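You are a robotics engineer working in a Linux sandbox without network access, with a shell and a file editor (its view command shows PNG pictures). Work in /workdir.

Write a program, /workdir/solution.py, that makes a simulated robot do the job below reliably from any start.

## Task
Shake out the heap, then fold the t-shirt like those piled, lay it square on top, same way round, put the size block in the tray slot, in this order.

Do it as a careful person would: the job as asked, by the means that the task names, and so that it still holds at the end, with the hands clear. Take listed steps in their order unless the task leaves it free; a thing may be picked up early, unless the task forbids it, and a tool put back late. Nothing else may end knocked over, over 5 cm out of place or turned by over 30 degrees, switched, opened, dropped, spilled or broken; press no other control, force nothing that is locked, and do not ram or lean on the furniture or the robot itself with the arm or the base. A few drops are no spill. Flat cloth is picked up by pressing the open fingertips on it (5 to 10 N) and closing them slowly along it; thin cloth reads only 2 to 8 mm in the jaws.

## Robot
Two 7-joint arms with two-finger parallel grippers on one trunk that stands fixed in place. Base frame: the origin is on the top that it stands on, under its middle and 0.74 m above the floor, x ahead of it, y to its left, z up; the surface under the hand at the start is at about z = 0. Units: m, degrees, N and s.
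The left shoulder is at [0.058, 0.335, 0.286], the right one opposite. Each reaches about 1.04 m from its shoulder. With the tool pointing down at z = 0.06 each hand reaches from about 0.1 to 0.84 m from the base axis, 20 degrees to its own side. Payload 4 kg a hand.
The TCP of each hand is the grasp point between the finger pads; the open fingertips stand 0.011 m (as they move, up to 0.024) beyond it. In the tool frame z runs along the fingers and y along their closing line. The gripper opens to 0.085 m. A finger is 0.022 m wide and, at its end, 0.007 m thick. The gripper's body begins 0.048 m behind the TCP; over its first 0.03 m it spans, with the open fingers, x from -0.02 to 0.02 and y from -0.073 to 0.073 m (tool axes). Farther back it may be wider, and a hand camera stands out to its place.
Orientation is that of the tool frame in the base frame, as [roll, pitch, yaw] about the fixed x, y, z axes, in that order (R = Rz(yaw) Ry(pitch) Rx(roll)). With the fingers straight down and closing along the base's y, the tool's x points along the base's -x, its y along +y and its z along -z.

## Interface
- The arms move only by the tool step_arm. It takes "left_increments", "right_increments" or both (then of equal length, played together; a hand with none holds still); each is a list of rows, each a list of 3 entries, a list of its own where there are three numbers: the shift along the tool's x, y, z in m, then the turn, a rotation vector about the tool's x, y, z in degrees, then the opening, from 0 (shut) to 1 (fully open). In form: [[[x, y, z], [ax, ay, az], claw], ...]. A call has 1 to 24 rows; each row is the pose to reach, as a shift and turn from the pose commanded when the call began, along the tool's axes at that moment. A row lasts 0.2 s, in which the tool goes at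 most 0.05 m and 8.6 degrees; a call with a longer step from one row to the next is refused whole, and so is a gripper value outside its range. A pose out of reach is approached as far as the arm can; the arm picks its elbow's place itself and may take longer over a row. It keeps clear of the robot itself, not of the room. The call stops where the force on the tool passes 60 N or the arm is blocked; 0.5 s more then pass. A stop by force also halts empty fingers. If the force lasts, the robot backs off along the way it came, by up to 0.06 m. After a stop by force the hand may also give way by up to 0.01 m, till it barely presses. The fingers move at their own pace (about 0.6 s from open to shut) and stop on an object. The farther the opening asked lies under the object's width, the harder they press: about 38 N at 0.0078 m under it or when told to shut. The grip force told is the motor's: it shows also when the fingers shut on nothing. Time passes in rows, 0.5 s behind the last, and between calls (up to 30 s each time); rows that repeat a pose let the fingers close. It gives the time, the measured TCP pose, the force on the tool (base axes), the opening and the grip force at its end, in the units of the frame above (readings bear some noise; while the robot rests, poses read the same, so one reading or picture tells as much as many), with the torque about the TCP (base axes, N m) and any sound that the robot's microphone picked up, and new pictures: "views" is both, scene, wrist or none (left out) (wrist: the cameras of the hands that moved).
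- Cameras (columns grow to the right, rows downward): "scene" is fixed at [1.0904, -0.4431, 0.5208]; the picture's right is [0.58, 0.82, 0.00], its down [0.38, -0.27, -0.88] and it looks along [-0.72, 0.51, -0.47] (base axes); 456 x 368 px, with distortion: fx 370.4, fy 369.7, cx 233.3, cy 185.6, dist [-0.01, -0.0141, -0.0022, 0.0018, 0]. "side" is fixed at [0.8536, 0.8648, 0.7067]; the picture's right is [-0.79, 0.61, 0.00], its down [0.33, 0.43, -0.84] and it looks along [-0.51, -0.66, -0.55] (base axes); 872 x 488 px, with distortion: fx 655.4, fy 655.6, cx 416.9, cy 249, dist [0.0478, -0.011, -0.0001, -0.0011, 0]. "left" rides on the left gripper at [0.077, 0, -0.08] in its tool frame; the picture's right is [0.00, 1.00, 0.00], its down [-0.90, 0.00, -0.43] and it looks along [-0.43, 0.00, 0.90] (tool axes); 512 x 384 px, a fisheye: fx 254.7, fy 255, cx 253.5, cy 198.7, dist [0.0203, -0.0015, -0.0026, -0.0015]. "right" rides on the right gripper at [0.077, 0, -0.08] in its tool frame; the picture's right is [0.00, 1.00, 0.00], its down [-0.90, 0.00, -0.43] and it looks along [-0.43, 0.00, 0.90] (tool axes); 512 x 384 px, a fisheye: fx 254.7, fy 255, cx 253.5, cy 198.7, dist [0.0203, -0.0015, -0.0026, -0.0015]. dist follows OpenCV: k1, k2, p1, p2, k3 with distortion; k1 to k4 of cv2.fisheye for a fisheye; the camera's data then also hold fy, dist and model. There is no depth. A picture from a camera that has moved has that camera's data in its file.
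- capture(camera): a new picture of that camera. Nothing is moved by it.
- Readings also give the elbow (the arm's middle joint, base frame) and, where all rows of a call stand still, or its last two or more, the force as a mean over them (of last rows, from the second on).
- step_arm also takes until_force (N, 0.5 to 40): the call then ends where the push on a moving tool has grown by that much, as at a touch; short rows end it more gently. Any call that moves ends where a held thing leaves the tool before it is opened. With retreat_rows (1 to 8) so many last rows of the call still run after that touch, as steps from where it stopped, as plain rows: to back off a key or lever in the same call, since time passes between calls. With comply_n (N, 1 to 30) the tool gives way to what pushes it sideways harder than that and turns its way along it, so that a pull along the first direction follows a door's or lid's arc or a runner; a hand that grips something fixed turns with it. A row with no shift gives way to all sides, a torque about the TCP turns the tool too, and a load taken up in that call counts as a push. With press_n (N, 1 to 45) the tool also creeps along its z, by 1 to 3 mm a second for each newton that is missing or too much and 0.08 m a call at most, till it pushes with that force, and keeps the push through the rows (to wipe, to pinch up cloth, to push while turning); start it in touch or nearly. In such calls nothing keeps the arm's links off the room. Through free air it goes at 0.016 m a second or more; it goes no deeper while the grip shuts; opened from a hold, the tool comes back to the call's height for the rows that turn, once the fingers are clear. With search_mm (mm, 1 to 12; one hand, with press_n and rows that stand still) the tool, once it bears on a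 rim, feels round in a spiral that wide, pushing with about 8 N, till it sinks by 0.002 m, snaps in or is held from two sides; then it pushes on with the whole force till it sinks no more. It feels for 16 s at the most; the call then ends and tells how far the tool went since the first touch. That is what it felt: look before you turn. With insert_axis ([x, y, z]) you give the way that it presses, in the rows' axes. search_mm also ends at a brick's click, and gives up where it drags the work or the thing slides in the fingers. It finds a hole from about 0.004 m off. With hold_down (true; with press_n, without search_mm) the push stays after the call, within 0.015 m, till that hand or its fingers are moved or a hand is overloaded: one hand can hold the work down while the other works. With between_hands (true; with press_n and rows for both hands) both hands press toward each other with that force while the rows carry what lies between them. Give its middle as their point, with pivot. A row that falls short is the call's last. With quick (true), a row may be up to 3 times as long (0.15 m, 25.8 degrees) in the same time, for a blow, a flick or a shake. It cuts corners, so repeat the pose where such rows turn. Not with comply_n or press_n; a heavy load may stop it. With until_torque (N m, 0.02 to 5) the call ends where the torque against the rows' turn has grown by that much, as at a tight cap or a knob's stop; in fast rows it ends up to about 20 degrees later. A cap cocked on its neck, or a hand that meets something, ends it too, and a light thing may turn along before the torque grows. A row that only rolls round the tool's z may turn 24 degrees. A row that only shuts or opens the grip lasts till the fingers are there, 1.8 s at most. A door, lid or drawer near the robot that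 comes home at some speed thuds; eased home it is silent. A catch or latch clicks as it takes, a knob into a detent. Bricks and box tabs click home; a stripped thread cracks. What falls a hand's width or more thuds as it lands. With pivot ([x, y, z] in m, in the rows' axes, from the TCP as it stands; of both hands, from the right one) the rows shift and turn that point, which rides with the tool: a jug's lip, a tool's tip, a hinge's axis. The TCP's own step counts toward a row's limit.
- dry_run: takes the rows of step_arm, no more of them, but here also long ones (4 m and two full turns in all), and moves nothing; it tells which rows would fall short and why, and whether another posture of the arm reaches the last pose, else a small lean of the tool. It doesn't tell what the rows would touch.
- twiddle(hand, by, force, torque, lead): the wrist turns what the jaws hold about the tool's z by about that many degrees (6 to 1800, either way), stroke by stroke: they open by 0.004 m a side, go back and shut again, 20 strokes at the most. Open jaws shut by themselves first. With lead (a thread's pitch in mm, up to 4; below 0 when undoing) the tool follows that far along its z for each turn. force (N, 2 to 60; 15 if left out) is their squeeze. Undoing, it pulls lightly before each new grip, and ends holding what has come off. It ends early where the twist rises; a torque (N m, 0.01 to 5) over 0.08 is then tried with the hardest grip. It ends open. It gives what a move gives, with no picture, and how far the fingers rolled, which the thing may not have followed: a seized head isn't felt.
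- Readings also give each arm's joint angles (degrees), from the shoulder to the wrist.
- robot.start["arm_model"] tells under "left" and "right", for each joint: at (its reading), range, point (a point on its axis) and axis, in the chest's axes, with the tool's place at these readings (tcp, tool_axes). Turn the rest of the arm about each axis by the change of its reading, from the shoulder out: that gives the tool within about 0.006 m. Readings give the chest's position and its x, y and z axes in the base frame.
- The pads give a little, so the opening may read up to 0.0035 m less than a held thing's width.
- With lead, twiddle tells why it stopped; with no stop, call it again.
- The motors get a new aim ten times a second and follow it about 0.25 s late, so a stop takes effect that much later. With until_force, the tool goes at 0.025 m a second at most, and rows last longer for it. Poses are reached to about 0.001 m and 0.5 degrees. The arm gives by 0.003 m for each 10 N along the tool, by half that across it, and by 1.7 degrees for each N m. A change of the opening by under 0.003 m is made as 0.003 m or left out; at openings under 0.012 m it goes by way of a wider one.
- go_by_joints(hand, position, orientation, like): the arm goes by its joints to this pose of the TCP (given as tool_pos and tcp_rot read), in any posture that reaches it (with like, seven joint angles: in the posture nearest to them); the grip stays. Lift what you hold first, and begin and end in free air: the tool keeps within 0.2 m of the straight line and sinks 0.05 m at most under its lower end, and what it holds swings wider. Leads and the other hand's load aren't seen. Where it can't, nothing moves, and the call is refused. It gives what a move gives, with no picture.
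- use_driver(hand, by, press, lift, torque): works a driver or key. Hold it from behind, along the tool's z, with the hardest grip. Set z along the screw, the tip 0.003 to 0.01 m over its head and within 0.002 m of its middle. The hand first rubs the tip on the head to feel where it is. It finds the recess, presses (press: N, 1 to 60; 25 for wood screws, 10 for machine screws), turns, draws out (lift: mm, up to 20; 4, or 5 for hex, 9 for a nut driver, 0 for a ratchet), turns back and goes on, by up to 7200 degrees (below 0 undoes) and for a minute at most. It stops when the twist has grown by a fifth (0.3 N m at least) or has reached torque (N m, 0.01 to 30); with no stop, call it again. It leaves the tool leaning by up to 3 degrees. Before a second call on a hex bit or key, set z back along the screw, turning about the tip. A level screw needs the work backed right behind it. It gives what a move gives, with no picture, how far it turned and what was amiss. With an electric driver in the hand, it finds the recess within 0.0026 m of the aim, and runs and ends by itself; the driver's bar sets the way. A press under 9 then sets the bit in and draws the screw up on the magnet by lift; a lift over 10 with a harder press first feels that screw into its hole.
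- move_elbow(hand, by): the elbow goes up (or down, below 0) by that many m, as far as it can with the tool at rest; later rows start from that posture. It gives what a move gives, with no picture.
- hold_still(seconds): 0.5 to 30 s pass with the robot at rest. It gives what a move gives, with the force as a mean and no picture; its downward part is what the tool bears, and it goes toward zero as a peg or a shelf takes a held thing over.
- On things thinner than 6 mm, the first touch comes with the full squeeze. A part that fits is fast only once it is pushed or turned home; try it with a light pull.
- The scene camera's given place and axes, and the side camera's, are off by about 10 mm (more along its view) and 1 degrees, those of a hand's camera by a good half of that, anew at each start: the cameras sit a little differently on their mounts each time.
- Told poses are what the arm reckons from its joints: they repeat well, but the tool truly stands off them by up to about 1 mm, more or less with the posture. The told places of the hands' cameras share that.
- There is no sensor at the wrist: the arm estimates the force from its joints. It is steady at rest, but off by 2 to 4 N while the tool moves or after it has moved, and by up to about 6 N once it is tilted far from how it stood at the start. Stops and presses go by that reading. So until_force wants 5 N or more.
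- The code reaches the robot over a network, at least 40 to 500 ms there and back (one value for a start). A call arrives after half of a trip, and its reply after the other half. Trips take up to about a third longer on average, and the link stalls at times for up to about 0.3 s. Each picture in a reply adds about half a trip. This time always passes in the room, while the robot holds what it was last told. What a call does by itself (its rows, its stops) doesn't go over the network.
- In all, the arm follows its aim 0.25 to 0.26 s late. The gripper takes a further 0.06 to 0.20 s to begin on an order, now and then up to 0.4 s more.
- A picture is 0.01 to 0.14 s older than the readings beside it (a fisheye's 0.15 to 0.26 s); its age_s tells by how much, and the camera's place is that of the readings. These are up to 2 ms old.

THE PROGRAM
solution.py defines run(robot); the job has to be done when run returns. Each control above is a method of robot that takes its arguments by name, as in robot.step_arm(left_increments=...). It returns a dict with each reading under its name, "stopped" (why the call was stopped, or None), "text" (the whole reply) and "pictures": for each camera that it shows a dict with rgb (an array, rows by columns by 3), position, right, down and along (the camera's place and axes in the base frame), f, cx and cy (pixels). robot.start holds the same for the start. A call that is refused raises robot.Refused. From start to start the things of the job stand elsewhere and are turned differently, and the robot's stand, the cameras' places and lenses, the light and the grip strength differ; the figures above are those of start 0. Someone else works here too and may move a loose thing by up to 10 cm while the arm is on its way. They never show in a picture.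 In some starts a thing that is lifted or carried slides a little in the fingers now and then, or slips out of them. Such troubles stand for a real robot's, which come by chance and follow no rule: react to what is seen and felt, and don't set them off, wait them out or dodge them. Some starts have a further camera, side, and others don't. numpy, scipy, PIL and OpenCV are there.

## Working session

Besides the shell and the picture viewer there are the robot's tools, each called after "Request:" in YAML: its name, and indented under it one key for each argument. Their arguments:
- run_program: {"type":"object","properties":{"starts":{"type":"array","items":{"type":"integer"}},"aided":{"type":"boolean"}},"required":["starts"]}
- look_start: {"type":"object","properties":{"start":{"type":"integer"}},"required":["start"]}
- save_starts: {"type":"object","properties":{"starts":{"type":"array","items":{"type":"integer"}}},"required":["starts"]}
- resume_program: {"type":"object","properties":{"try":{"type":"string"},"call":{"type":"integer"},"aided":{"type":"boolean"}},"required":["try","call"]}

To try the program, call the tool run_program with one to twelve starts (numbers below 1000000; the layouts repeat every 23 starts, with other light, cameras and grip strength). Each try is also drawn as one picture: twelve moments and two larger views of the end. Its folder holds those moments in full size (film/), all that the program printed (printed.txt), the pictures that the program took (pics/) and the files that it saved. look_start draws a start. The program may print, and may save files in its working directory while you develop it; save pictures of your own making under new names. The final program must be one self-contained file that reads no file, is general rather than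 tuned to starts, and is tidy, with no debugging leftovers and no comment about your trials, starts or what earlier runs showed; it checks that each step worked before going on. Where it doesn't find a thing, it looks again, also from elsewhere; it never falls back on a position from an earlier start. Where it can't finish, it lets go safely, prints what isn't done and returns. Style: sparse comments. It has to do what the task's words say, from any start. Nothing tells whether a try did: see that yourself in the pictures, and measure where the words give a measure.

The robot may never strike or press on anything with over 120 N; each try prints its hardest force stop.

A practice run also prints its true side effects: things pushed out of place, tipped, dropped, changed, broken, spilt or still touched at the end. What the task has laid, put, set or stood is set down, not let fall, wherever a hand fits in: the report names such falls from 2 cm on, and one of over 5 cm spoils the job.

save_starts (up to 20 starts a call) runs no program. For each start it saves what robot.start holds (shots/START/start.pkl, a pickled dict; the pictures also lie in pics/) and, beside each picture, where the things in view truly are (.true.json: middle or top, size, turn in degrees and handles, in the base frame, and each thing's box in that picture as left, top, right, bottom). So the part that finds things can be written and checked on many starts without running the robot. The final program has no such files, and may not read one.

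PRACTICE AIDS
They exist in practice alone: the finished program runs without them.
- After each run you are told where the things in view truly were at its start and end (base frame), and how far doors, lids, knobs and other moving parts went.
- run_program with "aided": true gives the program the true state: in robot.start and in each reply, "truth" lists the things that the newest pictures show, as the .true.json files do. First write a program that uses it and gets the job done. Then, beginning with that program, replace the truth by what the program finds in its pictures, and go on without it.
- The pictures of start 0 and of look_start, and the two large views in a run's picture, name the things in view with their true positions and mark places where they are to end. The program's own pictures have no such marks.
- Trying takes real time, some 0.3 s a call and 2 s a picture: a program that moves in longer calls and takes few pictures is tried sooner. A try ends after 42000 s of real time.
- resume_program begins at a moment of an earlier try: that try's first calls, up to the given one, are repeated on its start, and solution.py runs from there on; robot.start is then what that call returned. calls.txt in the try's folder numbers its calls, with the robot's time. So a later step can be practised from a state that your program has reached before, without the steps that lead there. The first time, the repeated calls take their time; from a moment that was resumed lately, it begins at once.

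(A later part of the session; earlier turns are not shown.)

```bash
cd /workdir && cp dev/solution_013.py solution.py && cat src/c_find.py src/e_cell.py
```

```text
# ---------------------------------------------------------------- finding things

ROOM = Grid((0.45, 0.1), 1.0, 0.005)


def map_table(views):
    """How far each place of ROOM is inside the table's edge, and where the table is bare."""
    bare = np.zeros(ROOM.xy.shape[:2], bool)
    for view in views:
        for blob in ROOM.blobs(ROOM.opened(view.mask("table", ROOM, 0.0), 0.01), 0.03):
            bare |= blob
    wide = ROOM.blobs(ROOM.opened(bare, 0.065), 0.2)
    if not wide:
        return None
    frame, size = box_around(ROOM.xy[wide[0]])
    inside = -box_distance(frame.local(ROOM.xy), size / 2)
    return inside, bare & (inside > 0)


def rough_tray(views):
    """The tray's frame, and whether all of it shows."""
    blue, cloth = (np.any([view.mask(kind, ROOM, TRAY_Z) for view in views], axis=0) for kind in ("tray", "cloth"))
    blue = ROOM.opened(blue, 0.005)
    trays = [blob & blue for blob in ROOM.blobs(ROOM.closed(blue | cloth, 0.01), 0.02)]
    trays = [tray for tray in trays if tray.sum() * ROOM.step ** 2 > 0.008 and (ROOM.hull(tray) & cloth).sum() > 400]
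    if not trays:
        return None, False
    frame, size = box_around(ROOM.xy[max(trays, key=np.sum)])
    return frame, np.abs(size - 2 * TRAY_HALF).max() < 0.03


def rim_pixels(view, tray, search):
    """Pixels on the tray's outline, looked for this far to each side of where it should be."""
    steps = np.linspace(-search, search, 41)
    found = []
    for side in range(4):
        out, half = TRAY_HALF[side % 2], TRAY_HALF[1 - side % 2] - 0.025
        across = np.stack(np.meshgrid(out + steps, np.linspace(-half, half, 25)), -1)
        uv, seen = view.pixels(tray.moved(turn=90 * side).world(across), TRAY_Z)
        red, blue = (cv2.remap(np.float32(image), np.float32(uv), None, cv2.INTER_LINEAR)
                     for image in (view.rgb[..., 0], view.colour("tray")))
        table = cv2.remap(np.float32(view.rgb[..., 2] > 0.45), np.float32(uv), None, cv2.INTER_LINEAR)
        rise = ndimage.gaussian_filter1d(red, 1.5, order=1)
        for i, k in enumerate(rise.argmax(1)):
            if seen[i].all() and 3 < k < 37 and blue[i, :k].max() > 0.9 and blue[i, k + 3:].max() < 0.5 and table[i, k + 3] > 0.9:
                weights = np.maximum(rise[i] - 0.6 * rise[i, k], 0)
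                found.append(weights @ uv[i] / weights.sum())
    return np.reshape(found, (-1, 2))


def fit_tray(views, tray, tray_slack=0.05, mount_slack=0.2):
    """The tray's place from its outline; with slack in the camera's mount, the views get that corrected too."""
    mount = views[0].mount
    slack = np.r_[np.array([1, 1, 300]) * tray_slack, 0.001, 0.001, np.repeat([0.003, 0.0055], 3) * mount_slack]
    for search in (0.022, 0.012, 0.008):
        rims = [(view, rim_pixels(view, tray, search)) for view in views]
        on_sides = np.concatenate([np.abs(tray.local(view.places(uv, TRAY_Z))) > TRAY_HALF - 0.024 for view, uv in rims])
        if on_sides.sum(0).min() < 4:
            return None

        def misses(x):
            change = x * slack
            gaps = [np.minimum(*(box_distance(tray.moved(*change[:3]).local(view.places(uv, z, mount + change[5:])), TRAY_HALF + change[3:5])
                                 for z in (0.002, TRAY_Z))) for view, uv in rims]
            return np.r_[np.concatenate(gaps) / 0.001, x]

        fit = least_squares(misses, np.zeros(11), loss="soft_l1", x_scale="jac")
        tray = tray.moved(*(fit.x * slack)[:3])
        for view in views:
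            view.mount = mount + (fit.x * slack)[5:]
    return tray if np.median(np.abs(fit.fun[:-11])) < 1.5 else None


def collar_strength(view, neck, z):
    """How much darker than its surroundings the seam of a front neckline is, below this neck."""
    grid = Grid(neck.origin, 0.14, 0.001)
    level = np.log(view.plan(grid, z)[..., 0] + 0.02)
    line = cv2.GaussianBlur(level, (0, 0), 4) - cv2.GaussianBlur(level, (0, 0), 1.5)
    t = np.radians(np.linspace(-55, 55, 40))
    return max(np.percentile(grid.sample(line, neck.world(np.c_[bottom + 0.06 * (1 - np.cos(t)), side + 0.06 * np.sin(t)])), 30)
               for bottom in np.arange(-0.075, -0.038, 0.001) for side in np.arange(-0.012, 0.013, 0.002))


def stack_mask(view, tray, z):
    """A map around the tray, and on it the cloth that lies on the tray."""
    grid = Grid(tray.origin, 0.3, 0.0015)
    on_tray = box_distance(tray.local(grid.xy), TRAY_HALF) < 0
    blobs = grid.blobs(grid.opened(view.mask("cloth", grid, z), 0.003), 0.02)
    return grid, next((blob for blob in blobs if (blob & on_tray).sum() * grid.step ** 2 > 0.02), None)


def find_pile(view, tray):
    """The pile's middle, pointing to its collar, and its size."""
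    grid, mask = stack_mask(view, tray, PILE_Z - 0.004)
    if mask is None:
        return None
    pile, size = box_around(grid.xy[mask])
    ends = [pile, pile.moved(turn=180)]
    return max(ends, key=lambda end: collar_strength(view, end.moved(size[0] / 2 - 0.012), PILE_Z)), size


def find_block(view, around, reach, floor=0.0):
    """The block's frame if it lies at about this height, and the height that its label's size gives."""
    grid, z = Grid(around, reach, max(0.0007, reach / 300)), floor + BLOCK[2]
    label = grid.opened(grid.closed(view.mask("label", grid, z), 0.005), 0.003)
    for blob in grid.blobs(label, 0.0018):
        frame, size = box_around(grid.xy[blob])
        if (np.abs(size - BLOCK[:2]).max() < 0.009 and blob.sum() * grid.step ** 2 > 0.75 * size.prod()
                and min(norm(frame.origin - foot) for foot in SHOULDER.values()) > 0.09):
            return frame, floor + (view.pose()[0][2] - z) * (1 - (BLOCK[0] + 0.001) / size[0])
    return None, None


def block_end(view, hand, z):
    """How far the end of the held block's label stands out from the fingers, on the camera's side."""
    along, across = np.arange(0.012, 0.09, 0.0005), np.linspace(-0.013, 0.013, 14)
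    uv, seen = view.pixels(hand.world(np.stack(np.meshgrid(-along, across), -1)), z)
    rgb = cv2.remap(np.float32(view.rgb), np.float32(uv), None, cv2.INTER_LINEAR)
    white = (rgb[..., 2] > 1.02 * rgb[..., 1]) & (rgb[..., 0] > 0.68 * rgb[..., 2]) & (rgb[..., 0] > 0.4) & seen
    rows = ndimage.binary_closing(np.pad(white.mean(0) > 0.25, 4, "edge"), np.ones(4))[4:-4]
    return along[rows.argmin()] if rows[0] and not rows.all() else None


def both_sides(half):
    return np.r_[half[::-1] * (1, -1), half]


TOP_EDGE = np.r_[resample(both_sides(HALF_OUTLINE[:6]), 0.01), resample(both_sides(HALF_OUTLINE[:4]), 0.005)]
NECK_EDGE = resample(both_sides(np.r_[HALF_OUTLINE[:4], [(-0.004, 0.08)]]), 0.004)
HEM_EDGE = resample(both_sides(np.r_[HALF_OUTLINE[:8:-1], [(-0.25, HALF_WIDTH)]]), 0.015)
CHEST = np.array([(x, y) for x in (-0.06, -0.1, -0.14) for y in (-0.06, 0, 0.06)])


class Cloth:
    """The shirt's silhouette."""

    def __init__(self, view, grid, mask):
        self.view, self.grid, self.mask = view, grid, mask
        self.points, self.inside = grid.xy[mask], grid.depth(mask)
        self.centre = self.points.mean(0)

    def depth(self, points):
        return self.grid.sample(self.inside, points, -1)

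    def farthest(self, xy):
        reach = norm(self.points - xy)
        return self.points[reach > reach.max() - 0.004].mean(0)

    def nearest(self, xy):
        return self.points[norm(self.points - xy).argmin()]

    def inwards(self, xy):
        """The direction from a tip into the cloth."""
        reach = norm(self.points - xy)
        return unit(self.points[reach < reach.min() + 0.045].mean(0) - xy)

    def fit(self, edge, guess=None):
        """The neck's frame that lays these points on the outline, and their mean miss."""
        def misses(origins, angle):
            turned = Frame(np.zeros(2), angle).world
            return np.concatenate([self.depth(origins + turned(edge)), np.minimum(self.depth(origins + turned(CHEST)), 0)], -1)

        def cost(values):
            return np.minimum(np.abs(values), 0.02).sum(-1) / len(edge)

        starts = [np.r_[guess.origin, guess.angle]] if guess else []
        if not guess:
            rim = self.grid.xy[self.mask & (self.inside < self.grid.step)][::2]
            for angle in range(0, 360, 4):
                costs = cost(misses(rim[:, None], angle))
                starts.append(np.r_[rim[costs.argmin()], angle, costs.min()])
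            starts = sorted(starts, key=lambda start: start[3])[:6]
        fits = [least_squares(lambda x: misses(x[:2], x[2]), start[:3], loss="cauchy", f_scale=0.003, x_scale=(1, 1, 300)) for start in starts]
        best = min(fits, key=lambda fit: cost(fit.fun))
        return Frame(best.x[:2], best.x[2]), cost(best.fun)


def find_cloth(view, table, tray, around, z=0.006):
    """The shirt where it lies on the table."""
    grid = Grid(around, 0.55, 0.002)
    inside = ROOM.sample(table, grid.xy, -1)
    cloth = view.mask("cloth", grid, z) & (box_distance(tray.local(grid.xy), TRAY_HALF) > 0)
    for blob in grid.blobs(grid.opened(cloth, 0.003), 0.008):
        if np.mean(inside[blob] > 0) > 0.7:
            return Cloth(view, grid, ndimage.binary_fill_holes(blob))
    return None

# ---------------------------------------------------------------- looking round

class Cell:
    """What is known about the table, and the looks that find it out."""

    def __init__(self, robot):
        self.robot, self.arms = robot, Arms(robot)
        self.mount = {hand: np.zeros(6) for hand in HANDS}
        self.table = self.bare = self.tray = self.pile = self.pile_size = self.block = None

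    def snap(self, hand):
        return View(self.robot.capture(camera=hand)["pictures"][hand], self.mount[hand])

    def viewpoint(self, hand, xy, distance, turn=0.0):
        """The most upright pose that has this place in the clear middle of the hand's picture."""
        outwards = unit(xy - SHOULDER[hand])
        poses = np.array([[0, 0, 0, easy_yaw(hand, xy) + turn, *(lean * outwards), 1] for lean in range(-40, 50, 2)], float)
        poses[:, :3] = np.r_[xy, 0] - tool_axes(poses) @ (0.077 - 0.13 * distance, 0, distance - 0.104)
        cost = norm(poses[:, 4:6]) + 5000 * arm_model(hand, poses)[1].sum(1)
        return poses[cost.argmin()]

    def rest(self, hand):
        """A pose that is out of the way."""
        return at((0.36, 0.68 if hand == "left" else -0.42), 0.36, -150 if hand == "left" else -190, 1)

    def clear_hands(self):
        self.arms.move(2, **{hand: [at(z=max(self.arms.pose(hand)[2], 0.18)), self.rest(hand)] for hand in HANDS})

    def look(self, hand, xy, distance, turn=0.0):
        """Look at a place; the other hand makes way unless it holds something."""
        ways = {hand: [self.viewpoint(hand, np.asarray(xy), distance, turn), at()]}
        if not self.arms.holds(OTHER[hand]):
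            ways[OTHER[hand]] = [self.rest(OTHER[hand])]
        low = [h for h in ways if self.arms.pose(h)[2] < 0.13]
        for h in ways if low else ():
            ways[h].insert(0, at(z=0.15) if h in low else at())
        self.arms.move(2.3, **ways)
        return self.snap(hand)

    def survey(self):
        views = []
        for hand in HANDS:
            self.arms.unwind(hand, (0.5, 0.42 if hand == "left" else -0.3), 0.4)
        for x, yaw in ((0.5, -180), (0.33, -135), (0.58, -225)):
            self.arms.move(2.3, left=[at((x, 0.42), 0.4, -360 - yaw), at()], right=[at((x, -0.25), 0.4, yaw), at()])
            views += [self.snap(hand) for hand in HANDS]
            table, (tray, _) = map_table(views), rough_tray(views)
            if len(views) > 2 and table and tray:
                break
        else:
            raise Trouble("the table with the tray was not found")
        views += self.calibrate(tray)
        views.append(self.look("left", self.tray.origin, 0.45))
        if fit_tray(views[-1:], self.tray, tray_slack=0.001, mount_slack=1):
            self.mount["left"] = views[-1].mount
        self.table, self.bare = map_table(views)
        self.block = next(filter(None, (find_block(view, self.tray.origin, 0.5)[0] for view in views[::-1])), None)
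        self.look_at_pile()

    def calibrate(self, tray):
        """Look at the tray with the wrist turned three ways, to learn how the camera is mounted."""
        for distance in (0.46, 0.55, 0.42):
            views = [self.look("right", tray.origin, distance)]
            seen, whole = rough_tray(views)
            tray = seen or tray
            if whole:
                views += [self.look("right", tray.origin, 0.36, turn) for turn in (-85, 85)]
                self.tray = fit_tray(views, tray, mount_slack=1)
                if self.tray:
                    self.mount["right"] = views[0].mount
                    return views
        raise Trouble("the tray could not be measured")

    def look_at_pile(self):
        for distance, turn in ((0.42, 0), (0.55, 40), (0.55, -40)):
            view = self.look("right", self.tray.origin, distance, turn)
            tray, whole = rough_tray([view])
            tray = fit_tray([view], tray) if whole else None
            found = tray and find_pile(view, tray)
            if found:
                self.pile, self.pile_size = found
                slot_is_ahead = tray.local(self.pile.origin)[0] < 0
                self.tray = tray.moved(turn=0 if slot_is_ahead else 180)
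                return
            self.tray = rough_tray([view])[0] or self.tray
        raise Trouble("the pile was not found")

    def refresh_tray(self, view):
        tray = fit_tray([view], self.tray)
        self.tray = tray or self.tray
        return tray
```

```bash
cd /workdir && cat src/d_arms.py
```

```text
# ---------------------------------------------------------------- the arms
# A hand's pose is (x, y, z of the shut fingertips, yaw, lean x, lean y, opening); the lean is
# the angle from straight down, in the direction that the fingers point. Pairs are (left, right).

# The hand as balls (x, y, z in the tool's axes from the fingertips, radius): fingers, knuckles,
# palm, camera, the bar above the camera, wrist.
HAND_BALLS = np.array([
    (0, 0, -0.045, 0.028), (0, 0.04, -0.095, 0.026), (0, -0.04, -0.095, 0.026), (0, 0, -0.14, 0.044),
    (0.078, 0, -0.12, 0.024), (0.058, 0.03, -0.178, 0.022), (0.058, -0.03, -0.178, 0.022),
    (0, 0, -0.2, 0.046), (0, 0, -0.265, 0.048), (0, 0, -HAND, 0.058)])
RADII = np.r_[HAND_BALLS[:, 3], [0.05] * 3, [0.06] * 5]
# The robot's fixed parts as (frame, half size, height).
FIXED = [(Frame(np.array([-0.02, 0.0]), 0), np.array([0.078, 0.033]), 0.105),
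         (Frame(np.array([-0.03, 0.0]), 0), np.array([0.04, 0.02]), 1.0),
         *((Frame(foot, 0), np.array([0.045, 0.045]), 0.33) for foot in SHOULDER.values())]
MARGIN = 0.012


def tool_axes(pose):
    flat = np.reshape(pose, (-1, pose.shape[-1]))
    tilt = Rotation.from_rotvec(np.c_[flat[:, 5], -flat[:, 4], 0 * flat[:, 0]], degrees=True)
    spin = Rotation.from_rotvec(flat[:, 3:4] * (0, 0, 1), degrees=True)
    return ((tilt * spin).as_matrix() * (-1, 1, -1)).reshape(pose.shape[:-1] + (3, 3))


def easy_yaw(hand, xy):
    """The yaw at which the last joint stands in the middle of its range."""
    return heading(np.moveaxis(xy - SHOULDER[hand], -1, 0)) - 180


def arm_model(hand, pose):
    """The arm's balls with its elbow up, and by how much the pose lies beyond its joints' reach."""
    axes = tool_axes(pose)
    balls = pose[..., None, :3] + HAND_BALLS[:, :3] @ np.swapaxes(axes, -1, -2)
    shoulder, wrist = np.r_[SHOULDER[hand], SHOULDER_Z], balls[..., -1, :]
    span = norm(wrist - shoulder)[..., None]
    line = (wrist - shoulder) / span
    up = (0, 0, 1) - line * line[..., 2:]
    along = np.minimum((UPPER_ARM ** 2 - FOREARM ** 2 + span ** 2) / (2 * span), UPPER_ARM)
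    elbow = shoulder + along * line + np.sqrt(UPPER_ARM ** 2 - along ** 2) * up / norm(up)[..., None]
    links = [wrist + t * (elbow - wrist) for t in (0.25, 0.5, 0.75, 1)] + [elbow + t * (shoulder - elbow) for t in (0.25, 0.5, 0.75, 1)]
    bend = np.sum((wrist - elbow) * axes[..., 2], -1) / FOREARM
    beyond = np.stack([span[..., 0] - 0.715, 0.265 - span[..., 0], 0.17 - norm(wrist[..., :2] - SHOULDER[hand]),
                       (-0.3 - bend) / 4], -1)
    return np.concatenate([balls, np.stack(links, -2)], -2), np.maximum(beyond, 0)


def strains(pair, boxes):
    """All that is wrong with a pair of poses, in metres."""
    (left, far_left), (right, far_right) = (arm_model(hand, pair[..., i, :]) for i, hand in enumerate(HANDS))
    squares = np.sum(left ** 2, -1)[..., None] + np.sum(right ** 2, -1)[..., None, :] - 2 * left @ np.swapaxes(right, -1, -2)
    overlap = RADII[:, None] + RADII + MARGIN - np.sqrt(np.maximum(squares, 0))
    hands = np.concatenate([arm[..., :len(HAND_BALLS), :] for arm in (left, right)], -2)
    gaps = [hands[..., 2]] + [norm(np.maximum(np.stack([box_distance(frame.local(hands[..., :2]), half), hands[..., 2] - top], -1), 0))
                              for frame, half, top in boxes]
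    touch = np.tile(HAND_BALLS[:, 3], 2) + 0.006 - np.min(gaps, axis=0)
    return np.concatenate([far_left, far_right, norm(np.maximum(overlap, 0)), np.maximum(touch, 0)], -1)


def relax(pairs, boxes, moving=(1, 1), level=0.0):
    """Lean the hands from these poses just as far as reach and clearance ask; also gives what that costs.

    Where level is 1 the fingers' closing line is kept level.
    """
    wish, pairs = pairs[..., 4:6].copy(), pairs.copy()
    closing = np.stack([-np.sin(np.radians(pairs[..., 3])), np.cos(np.radians(pairs[..., 3]))], -1)
    level = np.asarray(level, float)[..., None]

    def misses(p):
        lean = p[..., 4:6] - wish
        return np.concatenate([lean.reshape(lean.shape[:-2] + (4,)) / 15, np.sum(lean * closing, -1) * level,
                               strains(p, boxes) / 0.002], -1)

    nudges = np.zeros((5,) + (1,) * (pairs.ndim - 2) + pairs.shape[-2:])
    for k in range(4):
        nudges[k + 1, ..., k // 2, 4 + k % 2] = 0.2 * moving[k // 2]
    best, least = pairs.copy(), np.full(pairs.shape[:-2], np.inf)
    for limit in (15, 15, 15, 10, 8, 5, 3, 2, 1, 0.5, 0):
        r = misses(pairs + nudges)
        cost = np.sum(r[0] ** 2, -1)
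        best, least = np.where((cost < least)[..., None, None], pairs, best), np.minimum(cost, least)
        if least.max() < 1e-9:
            break
        slope = np.moveaxis((r[1:] - r[0]) / 0.2, 0, -2)
        change = -np.linalg.solve(slope @ np.swapaxes(slope, -1, -2) + 0.002 * np.eye(4), slope @ r[0][..., None])[..., 0]
        change *= np.minimum(1, limit / (norm(change)[..., None] + 1e-9))
        pairs[..., 4:6] += change.reshape(wish.shape)
    return best, least


def at(xy=(None, None), z=None, yaw=None, claw=None, lean=(None, None)):
    """A waypoint. What is left out stays as it is; the lean is then the least that will do."""
    return np.array([*xy, z, yaw, *lean, claw], float)


class Arms:
    def __init__(self, robot):
        self.robot, self.state = robot, robot.start
        self.claw = {hand: min(1.0, self.width(hand) / 0.085) * (self.width(hand) > 0.02) for hand in HANDS}
        self.boxes = list(FIXED)

    def width(self, hand):
        return self.state[hand + "_gripper_width"]

    def holds(self, hand):
        return self.claw[hand] == 0 and self.width(hand) > 0.001

    def axes(self, hand):
        return Rotation.from_euler("xyz", self.state[hand + "_tcp_rot"], degrees=True).as_matrix()

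    def pose(self, hand):
        axes = self.axes(hand)
        tip = self.state[hand + "_tool_pos"] + TIP * axes[:, 2]
        lean = unit(axes[:2, 2]) * np.degrees(np.arccos(np.clip(-axes[2, 2], -1, 1)))
        yaw = heading(Rotation.from_rotvec([lean[1], -lean[0], 0], degrees=True).inv().apply(-axes[:, 0]))
        wrist = tip[:2] - HAND * axes[:2, 2]
        yaw = nearest(yaw, easy_yaw(hand, wrist) - SIDE[hand] * self.state[hand + "_joint angles"][6])
        return np.r_[tip, yaw, lean, self.claw[hand]]

    def pair(self):
        return np.array([self.pose(hand) for hand in HANDS])

    def play(self, rows, hands, **options):
        for first in range(0, len(rows), 24):
            paths, call = {hand: rows[first:first + 24, HANDS.index(hand)] for hand in hands}, {}
            for hand, path in paths.items():
                axes = self.axes(hand)
                goals = tool_axes(path)
                shifts = (path[:, :3] - TIP * goals[..., 2] - self.state[hand + "_tool_pos"]) @ axes
                turns = Rotation.from_matrix(axes.T @ goals).as_rotvec(degrees=True)
                call[hand + "_increments"] = [[s.tolist(), t.tolist(), float(np.clip(c, 0, 1))] for s, t, c in zip(shifts, turns, path[:, 6])]
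            try:
                self.state = self.robot.step_arm(**call, **options)
            except self.robot.Refused:
                return False
            self.claw.update({hand: path[-1, 6] for hand, path in paths.items()})
            if self.state["stopped"]:
                return False
        return True

    def route(self, ways, pace):
        """Rows through the waypoints; pace 1 is the most that a plain row may do."""
        moving = [hand in ways for hand in HANDS]
        corners = [self.pair()]
        for k in range(max(map(len, ways.values()))):
            goal = np.array([ways[hand][k] if k < len(ways.get(hand, ())) else at() for hand in HANDS])
            shifted = ~np.isnan(goal[:, :3]).all(1)
            goal[shifted, 4:6] = np.nan_to_num(goal[shifted, 4:6])
            corners.append(np.where(np.isnan(goal), corners[-1], goal))
            if shifted.any():
                corners[-1] = relax(corners[-1], self.boxes, shifted)[0]
        corners = np.array(corners)
        t = np.linspace(0, 1, 9)[:, None, None]
        legs = corners[:-1, None] + t * np.diff(corners, axis=0)[:, None]
        legs[:, 1:-1] = relax(legs[:, 1:-1], self.boxes, moving)[0]
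        rows = []
        for leg in legs:
            step = np.diff(leg, axis=0)
            turn = 1.06 * norm(step[..., 3:6])
            effort = np.maximum((norm(step[..., :3]) + TIP * np.radians(norm(step[..., 4:6]))) / 0.048, turn / 8.3).max(1) / pace
            done = np.r_[0, np.cumsum(effort + 1e-6)]
            marks = np.linspace(0, done[-1], int(np.ceil(done[-1])) + 1)[1:]
            rows.append(np.stack([np.interp(marks, done, column) for column in leg.reshape(9, -1).T], -1))
        return np.concatenate(rows).reshape(-1, 2, 7)

    def move(self, pace=1.0, until_force=None, **ways):
        """Move the named hands through their waypoints together; says whether nothing stopped them."""
        ways = {hand: np.atleast_2d(way) for hand, way in ways.items()}
        options = {"until_force": until_force} if until_force else {"quick": True} if pace > 1 else {}
        return self.play(self.route(ways, pace), list(ways), **options)

    def unwind(self, hand, xy, z):
        """Go there by the joints, into the posture with the elbow up and the camera outwards."""
        pair = self.pair()
        i = HANDS.index(hand)
        pair[i] = at(xy, z, -180, 1, (0, 0))
        pose = relax(pair, self.boxes, np.eye(2)[i])[0][i]
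        axes, balls = tool_axes(pose), arm_model(hand, pose)[0]
        wrist, elbow = balls[len(HAND_BALLS) - 1], balls[len(HAND_BALLS) + 3]
        outwards = easy_yaw(hand, wrist[:2]) + 180
        slopes = [np.degrees(np.arctan2(link[:2] @ ray(outwards), link[2]))
                  for link in (elbow - np.r_[SHOULDER[hand], SHOULDER_Z], wrist - elbow, axes[:, 2])]
        like = [-SIDE[hand] * outwards, slopes[0], 0, slopes[1] - slopes[0], 0, (slopes[2] - slopes[1]) % 360, SIDE[hand] * outwards]
        try:
            self.state = self.robot.go_by_joints(hand=hand, position=(pose[:3] - TIP * axes[:, 2]).tolist(), like=np.array(like).tolist(),
                                                 orientation=Rotation.from_matrix(axes).as_euler("xyz", degrees=True).tolist())
        except self.robot.Refused:
            self.move(2, **{hand: pose})

    def pinch(self, poses, opening, press):
        """Press the open fingertips on the cloth and close them along it."""
        ways = {}
        for hand, pose in poses.items():
            start = back_off(np.r_[pose[:6], opening], 0.002 + 0.011 * np.tan(np.radians(norm(pose[4:6]))))
            near = back_off(start, 0.035)
            ways[hand] = [at(near[:2], pose[2] + 0.11, near[3], opening, near[4:6]), near, start]
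        self.move(2.3, **{hand: way[:2] for hand, way in ways.items()})
        self.move(**{hand: way[2] for hand, way in ways.items()})
        rows = np.tile(self.pair(), (9, 1, 1))
        rows[:, :, 6] = opening * np.array([1, 1, 1, 1, 0.75, 0.5, 0.25, 0, 0])[:, None]
        self.play(rows, list(poses), press_n=press)

    def choose(self, stages, closing=None, level=(1,), yaws=None):
        """The best poses at the first of some stages, and what they cost.

        A stage gives each hand that takes part its (x, y, z, turn since the first stage).
        closing gives the direction in which a hand's fingers had best close.
        """
        hands = list(stages[0])
        options = []
        for hand in HANDS:
            if hand not in hands:
                options.append([(self.pose(hand)[3], 0.0)])
                continue
            ease = np.array([easy_yaw(hand, stage[hand][:2]) - stage[hand][3] for stage in stages])
            wanted = closing[hand] - 90 if closing else 0.0
            tried = np.arange(-540, 90, yaws or 22.5) + wanted % (yaws or 22.5)
            twist = np.abs(tried[:, None] - ease).max(1)
            cost = (twist / 100) ** 2 + np.maximum(twist - 150, 0) ** 2 / 50 + 10 * bool(closing) * np.sin(np.radians(tried - wanted)) ** 2
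            options.append([(tried[k], cost[k]) for k in np.argsort(cost)[:9]])
        combos = np.array([(left, right) for left in options[0] for right in options[1]])
        pairs = np.tile(self.pair(), (len(combos), len(stages), 1, 1))
        for hand in hands:
            i = HANDS.index(hand)
            pairs[:, :, i, :4] = [stage[hand] for stage in stages]
            pairs[:, :, i, 3] += combos[:, i, :1]
            pairs[:, :, i, 4:6] = 0
        flat = np.r_[level, np.zeros(len(stages) - len(level))]
        pairs, cost = relax(pairs, self.boxes, [hand in hands for hand in HANDS], flat)
        cost = cost[:, 0] + cost[:, 1:].sum(1) * 0.3 + combos[..., 1].sum(1)
        return {hand: pairs[cost.argmin(), 0, HANDS.index(hand)] for hand in hands}, cost.min()


def back_off(pose, distance):
    """The pose drawn back along the fingers."""
    return np.r_[pose[:3] - distance * tool_axes(pose)[:, 2], pose[3:]]
```

```bash
cd /workdir && cat src/f_handling.py src/g_shirt.py; cat dev/lab.py dev/lc.py dev/bl.py; ls runs | tail -40
```

```text
# ---------------------------------------------------------------- handling cloth

class ClothHands:
    def __init__(self, cell):
        self.cell, self.arms = cell, cell.arms
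        corners = cell.tray.world(TRAY_HALF * [(1, 1), (1, -1), (-1, 1), (-1, -1)])
        self.lane = max(corners[:, 1].max() + 0.27, 0.0)  # the y along which the table is free

    def shut(self):
        return [hand for hand in HANDS if self.arms.claw[hand] == 0]

    def see(self, xy, z=0.006, distance=0.55):
        """The shirt, from above."""
        cell = self.cell
        places = [(0.42, 0.35), (0.42, 0.0), (0.42, 0.65)]
        for _ in range(5):
            view = cell.look("left", xy + 0.07 * distance * unit(xy - SHOULDER["left"]), distance)
            cloth = find_cloth(view, cell.table, cell.tray, xy, z)
            if cloth and norm(cloth.centre - xy) < 0.11:
                return cloth
            if not cloth and not places:
                break
            xy = cloth.centre if cloth else np.array(places.pop(0))
        raise Trouble("the shirt was not found")

    def find_room(self, cloth, outline, wish):
        """The frame near the wished one in which this outline has the table to itself."""
        cell = self.cell
        free = ROOM.closed(cell.bare | cloth.view.mask("table", ROOM, 0.0) | (cloth.depth(ROOM.xy) > -0.015), 0.01)
        free &= (cell.table > 0) & (box_distance(cell.tray.local(ROOM.xy), TRAY_HALF) > 0)
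        if cell.block:
            free &= box_distance(cell.block.local(ROOM.xy), BLOCK[:2] / 2) > 0.01
        room, outline = ROOM.depth(free), resample(outline, 0.02)

        def cost(frame):
            tight = max(0.03 - ROOM.sample(room, frame.world(outline), -1).min(), 0)
            return 15 * tight + norm((frame.origin - wish.origin) * (2, 1)) + abs(frame.angle - wish.angle) / 200

        return min((Frame(wish.origin + (x, y), wish.angle + turn) for x in np.arange(-0.05, 0.08, 0.01)
                    for y in np.arange(-0.045, 0.35, 0.015) for turn in (-10, 0, 10)), key=cost)

    def move(self, pace=1.0, **ways):
        arrived = self.arms.move(pace, **ways)
        require(all(map(self.arms.holds, self.shut())), "the shirt slipped from the fingers")
        require(arrived, f"an arm was stopped ({self.arms.state['stopped']})")

    def take(self, grips, stops=(), z=0.004, opening=0.5, press=7, yaws=None):
        """Pinch the cloth at these frames, closing along their x, with the wrists turned to suit the stops to come."""
        for hand in set(HANDS) - set(grips) - set(self.shut()):
            if norm(self.arms.pose(hand)[:2] - grips[OTHER[hand]].origin) < 0.45:
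                self.move(2.3, **{hand: self.cell.rest(hand)})
        stages = [{hand: np.r_[grip.origin, z, 0] for hand, grip in grips.items()}]
        for frame, height in stops:
            line = grips["left"].origin - grips["right"].origin
            turn = nearest(frame.angle + 90 - heading(line), 0)
            stages.append({hand: np.r_[frame.world((0, SIDE[hand] * norm(line) / 2)), height, turn] for hand in HANDS})
        poses, _ = self.arms.choose(stages, {hand: grip.angle for hand, grip in grips.items()}, yaws=yaws)
        self.arms.pinch(poses, opening, press)
        require(all(map(self.arms.holds, self.shut())), "the pinch caught no cloth")

    def release(self, hands, onwards=(0.0, 0.0), opening=0.4):
        """Open, brush on a little so that the pinched cloth falls flat, and rise."""
        ways = {}
        for hand in hands:
            pose = self.arms.pose(hand)
            brushed = np.r_[pose[:2] + onwards, pose[2] + 0.003, pose[3:6], opening]
            clear = back_off(brushed, 0.045)
            ways[hand] = [at(claw=opening), at(), brushed, clear, at(z=max(clear[2], 0.135), lean=pose[4:6])]
        self.arms.move(**ways)

    def put_down(self):
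        """Let go; a shirt that hangs from a hand is first lowered onto the free part of the table."""
        keeper = next((hand for hand in HANDS if self.arms.holds(hand) and self.arms.pose(hand)[2] > 0.08), None)
        self.release([hand for hand in HANDS if hand != keeper])
        if keeper:
            self.arms.move(2, **{keeper: [at(z=0.45), at((0.33, self.lane), 0.45)], OTHER[keeper]: self.cell.rest(OTHER[keeper])})
            self.arms.move(**{keeper: at((0.5, self.lane + 0.05), 0.05)})
            self.release([keeper], opening=0.7)

    def span(self):
        """The frame midway between the hands, with the left one on its left, and half their distance."""
        left, right = self.arms.pair()[:, :2]
        return Frame((left + right) / 2, heading(left - right) - 90), norm(left - right) / 2

    def carry(self, stops, half, pace=1.0, roll=0.0):
        """Take both hands through these (frame, height), half to each side of the frame, the fingers rolled inwards."""
        start = self.span()[0].angle
        self.move(pace, **{hand: [at(frame.world((0, SIDE[hand] * half)), z, self.arms.pose(hand)[3] + nearest(frame.angle - start, 0),
                                     lean=roll * ray(frame.angle - SIDE[hand] * 90)) for frame, z in stops]
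                           for hand in HANDS})


# ---------------------------------------------------------------- shaking the shirt out

class Spreading(ClothHands):
    """From a heap to the shirt lying flat on its back."""

    HOLD = np.array([-0.043, 0.13])  # where a shoulder is pinched, from the neck

    def grab(self, cloth):
        """Take the shirt by its middle with the left hand."""
        for _ in range(3):
            if len(cloth.points) * cloth.grid.step ** 2 > 0.05:
                break
            pose = self.arms.choose([{"left": np.r_[cloth.centre, 0.076, 0]}])[0]["left"]
            self.move(2.3, left=at(pose[:2], 0.17, pose[3], 0.8, pose[4:6]))
            self.arms.move(left=[np.r_[pose[:6], 0.8], at(claw=0), at()])
            if self.arms.holds("left"):
                return
            before, cloth = cloth.centre, self.see(cloth.centre, 0.04)
            if norm(cloth.centre - before) < 0.015:
                break
        middle = cloth.points[cloth.depth(cloth.points).argmax()]
        self.take({"left": Frame(middle, easy_yaw("left", middle) + 90)}, z=0.006)

    def trail(self, hand, length):
        """Let the shirt hang from this hand and draw it out on the table; the other hand takes its far tip."""
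        other, side = OTHER[hand], SIDE[hand]
        end = self.lane + side * 0.25
        self.move(2.3, **{hand: [at(z=0.22), at((0.4, end - side * length), length + 0.026)], other: [at(z=0.3), self.cell.rest(other)]})
        around = np.array([0.41, end - side * 0.7 * length])
        self.move(**{hand: [at((0.4, end - side * (length - 0.08)), length - 0.024), at((0.4, end), 0.046)],
                     other: [at(), self.cell.viewpoint(other, around - (0, side * 0.1), 0.45)]})
        cloth = find_cloth(self.cell.snap(other), self.cell.table, self.cell.tray, around)
        require(cloth, "the trailed shirt was not seen")
        self.take_tip(other, cloth, cloth.farthest(self.arms.pose(hand)[:2]))

    def take_tip(self, hand, cloth, tip):
        inwards = cloth.inwards(tip)
        self.take({hand: Frame(tip + 0.018 * inwards, heading(inwards) + 90)})

    def shake_and_lay(self, first, last, length, half):
        """Lift the shirt in both hands, shake it and draw it onto the table from the first frame to the last."""
        z, middle = length + 0.03, Frame(np.array([0.42, self.lane + 0.02]), last.angle)
        way = np.sign(first.local(last.origin)[0])
        up, down = (middle.moved(0.07), z + 0.05), (middle.moved(-0.04), z - 0.03)
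        self.carry([(self.span()[0], 0.12), (middle, z)], half, 1.8)
        self.carry([up, up, down, down, up, up, (first, z), (first, z)], half, 2.3)
        self.carry([(first.moved(way * 0.05), z - 0.05), (last, 0.018)], half)
        self.release(HANDS, way * 0.015 * ray(last.angle))

    def open_up(self):
        """With one end in the right hand, find the opposite corner and lay the shirt out between the two."""
        self.trail("right", 0.45)
        first = Frame(np.array([0.22, self.lane]), 0.0)
        self.shake_and_lay(first, first.moved(0.4), 0.32, self.span()[1] + 0.007)
        return self.see(first.world((0.27, -0.03)))

    def is_face_up(self, neck):
        view = self.cell.look("left", neck.world((-0.03, 0)), 0.26)
        return collar_strength(view, neck, 0.004) > 0.008

    def lay_flat(self, cloth, neck, left_side):
        """Take the shirt by its shoulders, shake it and lay it on its back, the collar towards the robot."""
        down, out = self.HOLD
        grips = {hand: neck.moved(down, SIDE[hand] * left_side * out, SIDE[hand] * left_side * 22) for hand in HANDS}
        goal = self.find_room(cloth, (both_sides(HALF_OUTLINE) + (LENGTH / 2, 0)) * (-1, 0.9), Frame(np.array([0.44, 0.05]), 18))
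        first, last, length = goal.moved(LENGTH / 2 + 0.04), goal.moved(-LENGTH / 2 - down), LENGTH + down
        self.take(grips, [(first, length), (last, 0.02)])
        self.shake_and_lay(first, last, length, out + 0.006)
        return self.see(goal.origin), goal.moved(-LENGTH / 2, 0, 180)

    def run(self, cloth):
        """Gives the flat shirt and its neck."""
        for _ in range(4):
            neck, miss = cloth.fit(TOP_EDGE)
            if miss > 0.0035:
                self.grab(cloth)
                self.trail("left", 0.33)
                self.release(["left"], opening=0.7)
                cloth = self.open_up()
                continue
            left_side = -1 if self.is_face_up(neck) else 1
            if abs(nearest(neck.angle + 90 * (1 - left_side), 0)) > 75:
                self.take_tip("right", cloth, cloth.nearest(neck.world(HALF_OUTLINE[6] * (1, -left_side))))
                cloth = self.open_up()
                continue
            cloth, neck = self.lay_flat(cloth, neck, left_side)
            neck, miss = cloth.fit(np.r_[NECK_EDGE, HEM_EDGE], neck)
            if miss < 0.005 and self.is_face_up(neck):
                return cloth, neck
        raise Trouble("the shirt could not be laid flat")


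# ---------------------------------------------------------------- folding and stacking

class Folding(ClothHands):
    """From the flat shirt to a folded one on the pile."""

    WIDTH, FOLDED = 0.177, 0.212  # between the side creases; from the neck to the halving crease
    IN_PADS = 0.017  # so much of a pinched crease is between the fingers
    INSET, ROLL = 0.027, 22  # how far inside its edges the strip is pinched; the hands' roll that keeps it taut

    def zigzag(self, goal, floor):
        """The stops that lay a shirt, hung by one side crease, down one way and back over itself."""
        turn = 0.16 - 1.5 * self.WIDTH - self.IN_PADS
        return [(goal.moved(turn + 0.23), floor + 0.37), (goal.moved(turn), floor + 0.16), (goal.moved(self.WIDTH / 2 - 0.015), floor + 0.02)]

    def fold_sides(self, cloth, neck):
        """Lift the shirt along one side's crease, so that this side hangs behind the front.

        Laid down one way and then back, the front comes to lie over both sides. Gives the strip's neck.
        """
        half, hem = self.WIDTH / 2, cloth.fit(HEM_EDGE, neck)[0]
        neck = cloth.fit(NECK_EDGE, neck)[0]
        grips = {"right": neck.moved(-0.025, half, 90), "left": hem.moved(0.018 - LENGTH, half, 90)}
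        outline = both_sides(np.array([(0.11, 0), (0.11, 0.22), (-0.12, 0.22), (-0.12, 0)]))
        goal = self.find_room(cloth, outline, Frame(np.array([0.46, 0.0]), -60))
        stops = self.zigzag(goal, 0.0)
        self.take(grips, stops)
        start, reach = self.span()
        reach += 0.003
        self.carry([(start, 0.12), stops[0]], reach, 1.5)
        self.carry([(stops[0][0], stops[0][1] + dz) for dz in (0.05, 0.05, -0.01, -0.01, 0.05, 0.05, 0, 0, 0, 0, 0)], reach, 2)
        self.carry(stops[1:], reach, 0.65)
        self.release(HANDS, 0.02 * ray(goal.angle), 0.3)
        return goal.moved(0, -reach - 0.024, -90)

    def take_strip(self, neck, stops):
        """Pinch all layers of the strip at both ends of the crease that halves it."""
        for opening in (0.65, 0.8, 0.8):
            strip = self.see(neck.world((-LENGTH / 2, 0)), 0.008, 0.48)
            box, size = box_around(strip.points)
            neck, miss = strip.fit(NECK_EDGE[np.abs(NECK_EDGE[:, 1]) < 0.066], neck)
            require(np.abs(size - (LENGTH + 0.018, self.WIDTH + 0.006)).max() < 0.025 and miss < 0.004
                    and abs(box.local(neck.origin)[1]) < 0.02, "the sides were not folded neatly")
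            crease = Frame(neck.origin, nearest(box.angle, neck.angle, 180) + 180).moved(self.FOLDED)
            local = crease.local(strip.points)
            across = local[np.abs(local[:, 0]) < 0.015, 1]
            grips = {"left": crease.moved(0, across.max() - self.INSET), "right": crease.moved(0, across.min() + self.INSET)}
            self.take(grips, stops, 0.006, opening, 9, yaws=180)
            if min(map(self.arms.width, HANDS)) > 0.0052:
                return
            self.release(HANDS)
        raise Trouble("the pinch did not catch all layers")

    def stack(self, neck):
        """Lift the strip across its middle, which folds it in half, and draw it onto the pile."""
        self.cell.look_at_pile()
        last, length = self.cell.pile.moved(-0.082, 0, 180), self.FOLDED - self.IN_PADS + 0.014
        first, z = last.moved(-length - 0.02), PILE_Z + length + 0.02
        self.take_strip(neck, [(first, z), (last, PILE_Z + 0.025)])
        start, half = self.span()
        self.carry([(start, 0.1), (start, z)], half + 0.002, 0.8, self.ROLL)
        self.carry([(first, z)] * 3, half + 0.002, 1.0, self.ROLL)
        self.carry([(first.moved(0.02), z - 0.025), (last, PILE_Z + 0.025)], half + 0.002, 0.6, self.ROLL)
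        self.release(HANDS, 0.02 * ray(last.angle), 0.35)

    def is_neat(self):
        """Whether the shirt covers the pile squarely, with its collar on top and in the middle."""
        cell = self.cell
        on_tray = (*cell.tray.local(cell.pile.origin), cell.pile.angle - cell.tray.angle)
        view = cell.look("right", cell.pile.origin, 0.42)
        cell.refresh_tray(view)
        cell.pile = cell.tray.moved(*on_tray)
        grid, mask = stack_mask(view, cell.tray, PILE_Z + 0.012)
        require(mask is not None, "the pile was not seen")
        local = cell.pile.local(grid.xy[mask])
        low, high = local.min(0), local.max(0)
        overhang = np.array([-low, high]) - cell.pile_size / 2
        fill = mask.sum() * grid.step ** 2 / (high - low).prod()
        neck = cell.pile.moved(high[0] - 0.014, (low[1] + high[1]) / 2)
        collar = max(collar_strength(view, neck.moved(0, side), PILE_Z + 0.02) for side in (-0.005, 0.005))
        return overhang.max() < 0.016 and overhang.sum(0).max() < 0.025 and fill > 0.865 and collar > 0.007

    def take_off(self):
        """Bring the shirt from the pile back to the table."""
        self.take({"right": self.cell.pile.moved(-0.03)}, z=PILE_Z + 0.012, opening=0.65)
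        self.move(right=at(z=0.15))
        self.put_down()

    def fetch(self):
        """The shirt on the table; if it is not there, it has been left on the pile."""
        place = np.array([0.4, self.lane + 0.25])
        try:
            return self.see(place, 0.04)
        except Trouble:
            self.cell.look_at_pile()
            self.take_off()
            return self.see(place, 0.04)
from un import *
for k in sys.argv[2:]:
    run=f'{sys.argv[1]}_start{k}'; c,mount,after=replay(run); out=[]
    for f,z,around in ((after[1],0.022,None),(after[2],0.022,None),(after[-1],0.026,c.tray.world((0.134,0)))):
        v=View(load(f),mount); p=v.picture
        if around is None: around=p['position'][:2]
        g=Grid(around,0.2,0.0007); label=g.opened(g.closed(v.mask('label',g,z),0.005),0.003)
        for b in g.blobs(label,0.0018):
            fr,size=box_around(g.xy[b])
            if np.abs(size-BLOCK[:2]).max()<0.012:
                cam=v.pose()[0][2]; out.append('cam %.2f size %.1f %.1f dz %.1f'%(cam,*(size*1000),1000*(cam-(cam-z)*0.09/size[0]-z)))
    print(k,' | '.join(out))
from seen import *
for k,n in ((25,42),(25,52),(31,44),(24,None),(28,None),(30,None),(29,None)):
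    run=f'014_start{k}'
    for s in shots(run):
        if (n and s['n']==n) or (not n and s['tag'].startswith('pick_up')):
            v=View(s['pic'],maps(run)[4]['right']); t=[x for x in s['truth'] if x['name']=='size block'][0]
            F=Frame(np.array(t['centre'][:2]),t['yaw']); P=F.world(np.stack(np.meshgrid(np.linspace(-0.04,0.04,30),np.linspace(-0.013,0.013,10)),-1))
            uv,_=v.pixels(P,t['foot_top_z'][1]); c=cv2.remap(np.float32(v.rgb),np.float32(uv),None,cv2.INTER_LINEAR).reshape(-1,3)
            m=cv2.remap(np.float32(v.colour('label')),np.float32(uv),None,cv2.INTER_LINEAR).mean()
            print(k,s['n'],'z',t['centre'][2],'median',np.median(c,0),'b/g',np.percentile(c[:,2]/c[:,1],[25,50,75]),'r/b',np.median(c[:,0]/c[:,2]).round(2),'blue',np.percentile(c[:,2],[25,75]),'mask',m.round(2),'white',(s['pic']['rgb'][100,256]/v.rgb[100,256]).round())
from seen import *
ims=[];lab=[]
for k in sys.argv[2:]:
    run=f'{sys.argv[1]}_start{k}'; sh=shots(run)
    i0=[i for i,s in enumerate(sh) if s['tag'].startswith('set_down')][0]
    for s in sh[i0:i0+6]:
        ims.append(bgr(s['pic']['rgb'])); lab.append(f"{k} n{s['n']} {s['tag']}")
grid(ims,6,320,labels=lab)
011_start22
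011_start5
011_start7
011_start9
012_start0
012_start1
012_start12
012_start13
012_start15
012_start17
012_start19
012_start2
012_start22
012_start5
012_start7
012_start9
013_start47
013_start49
013_start50
013_start52
013_start54
013_start56
013_start57
013_start60
013_start62
013_start64
013_start66
013_start67
014_start24
014_start25
014_start26
014_start27
014_start28
014_start29
014_start30
014_start31
014_start32
014_start33
014_start34
014_start35
```

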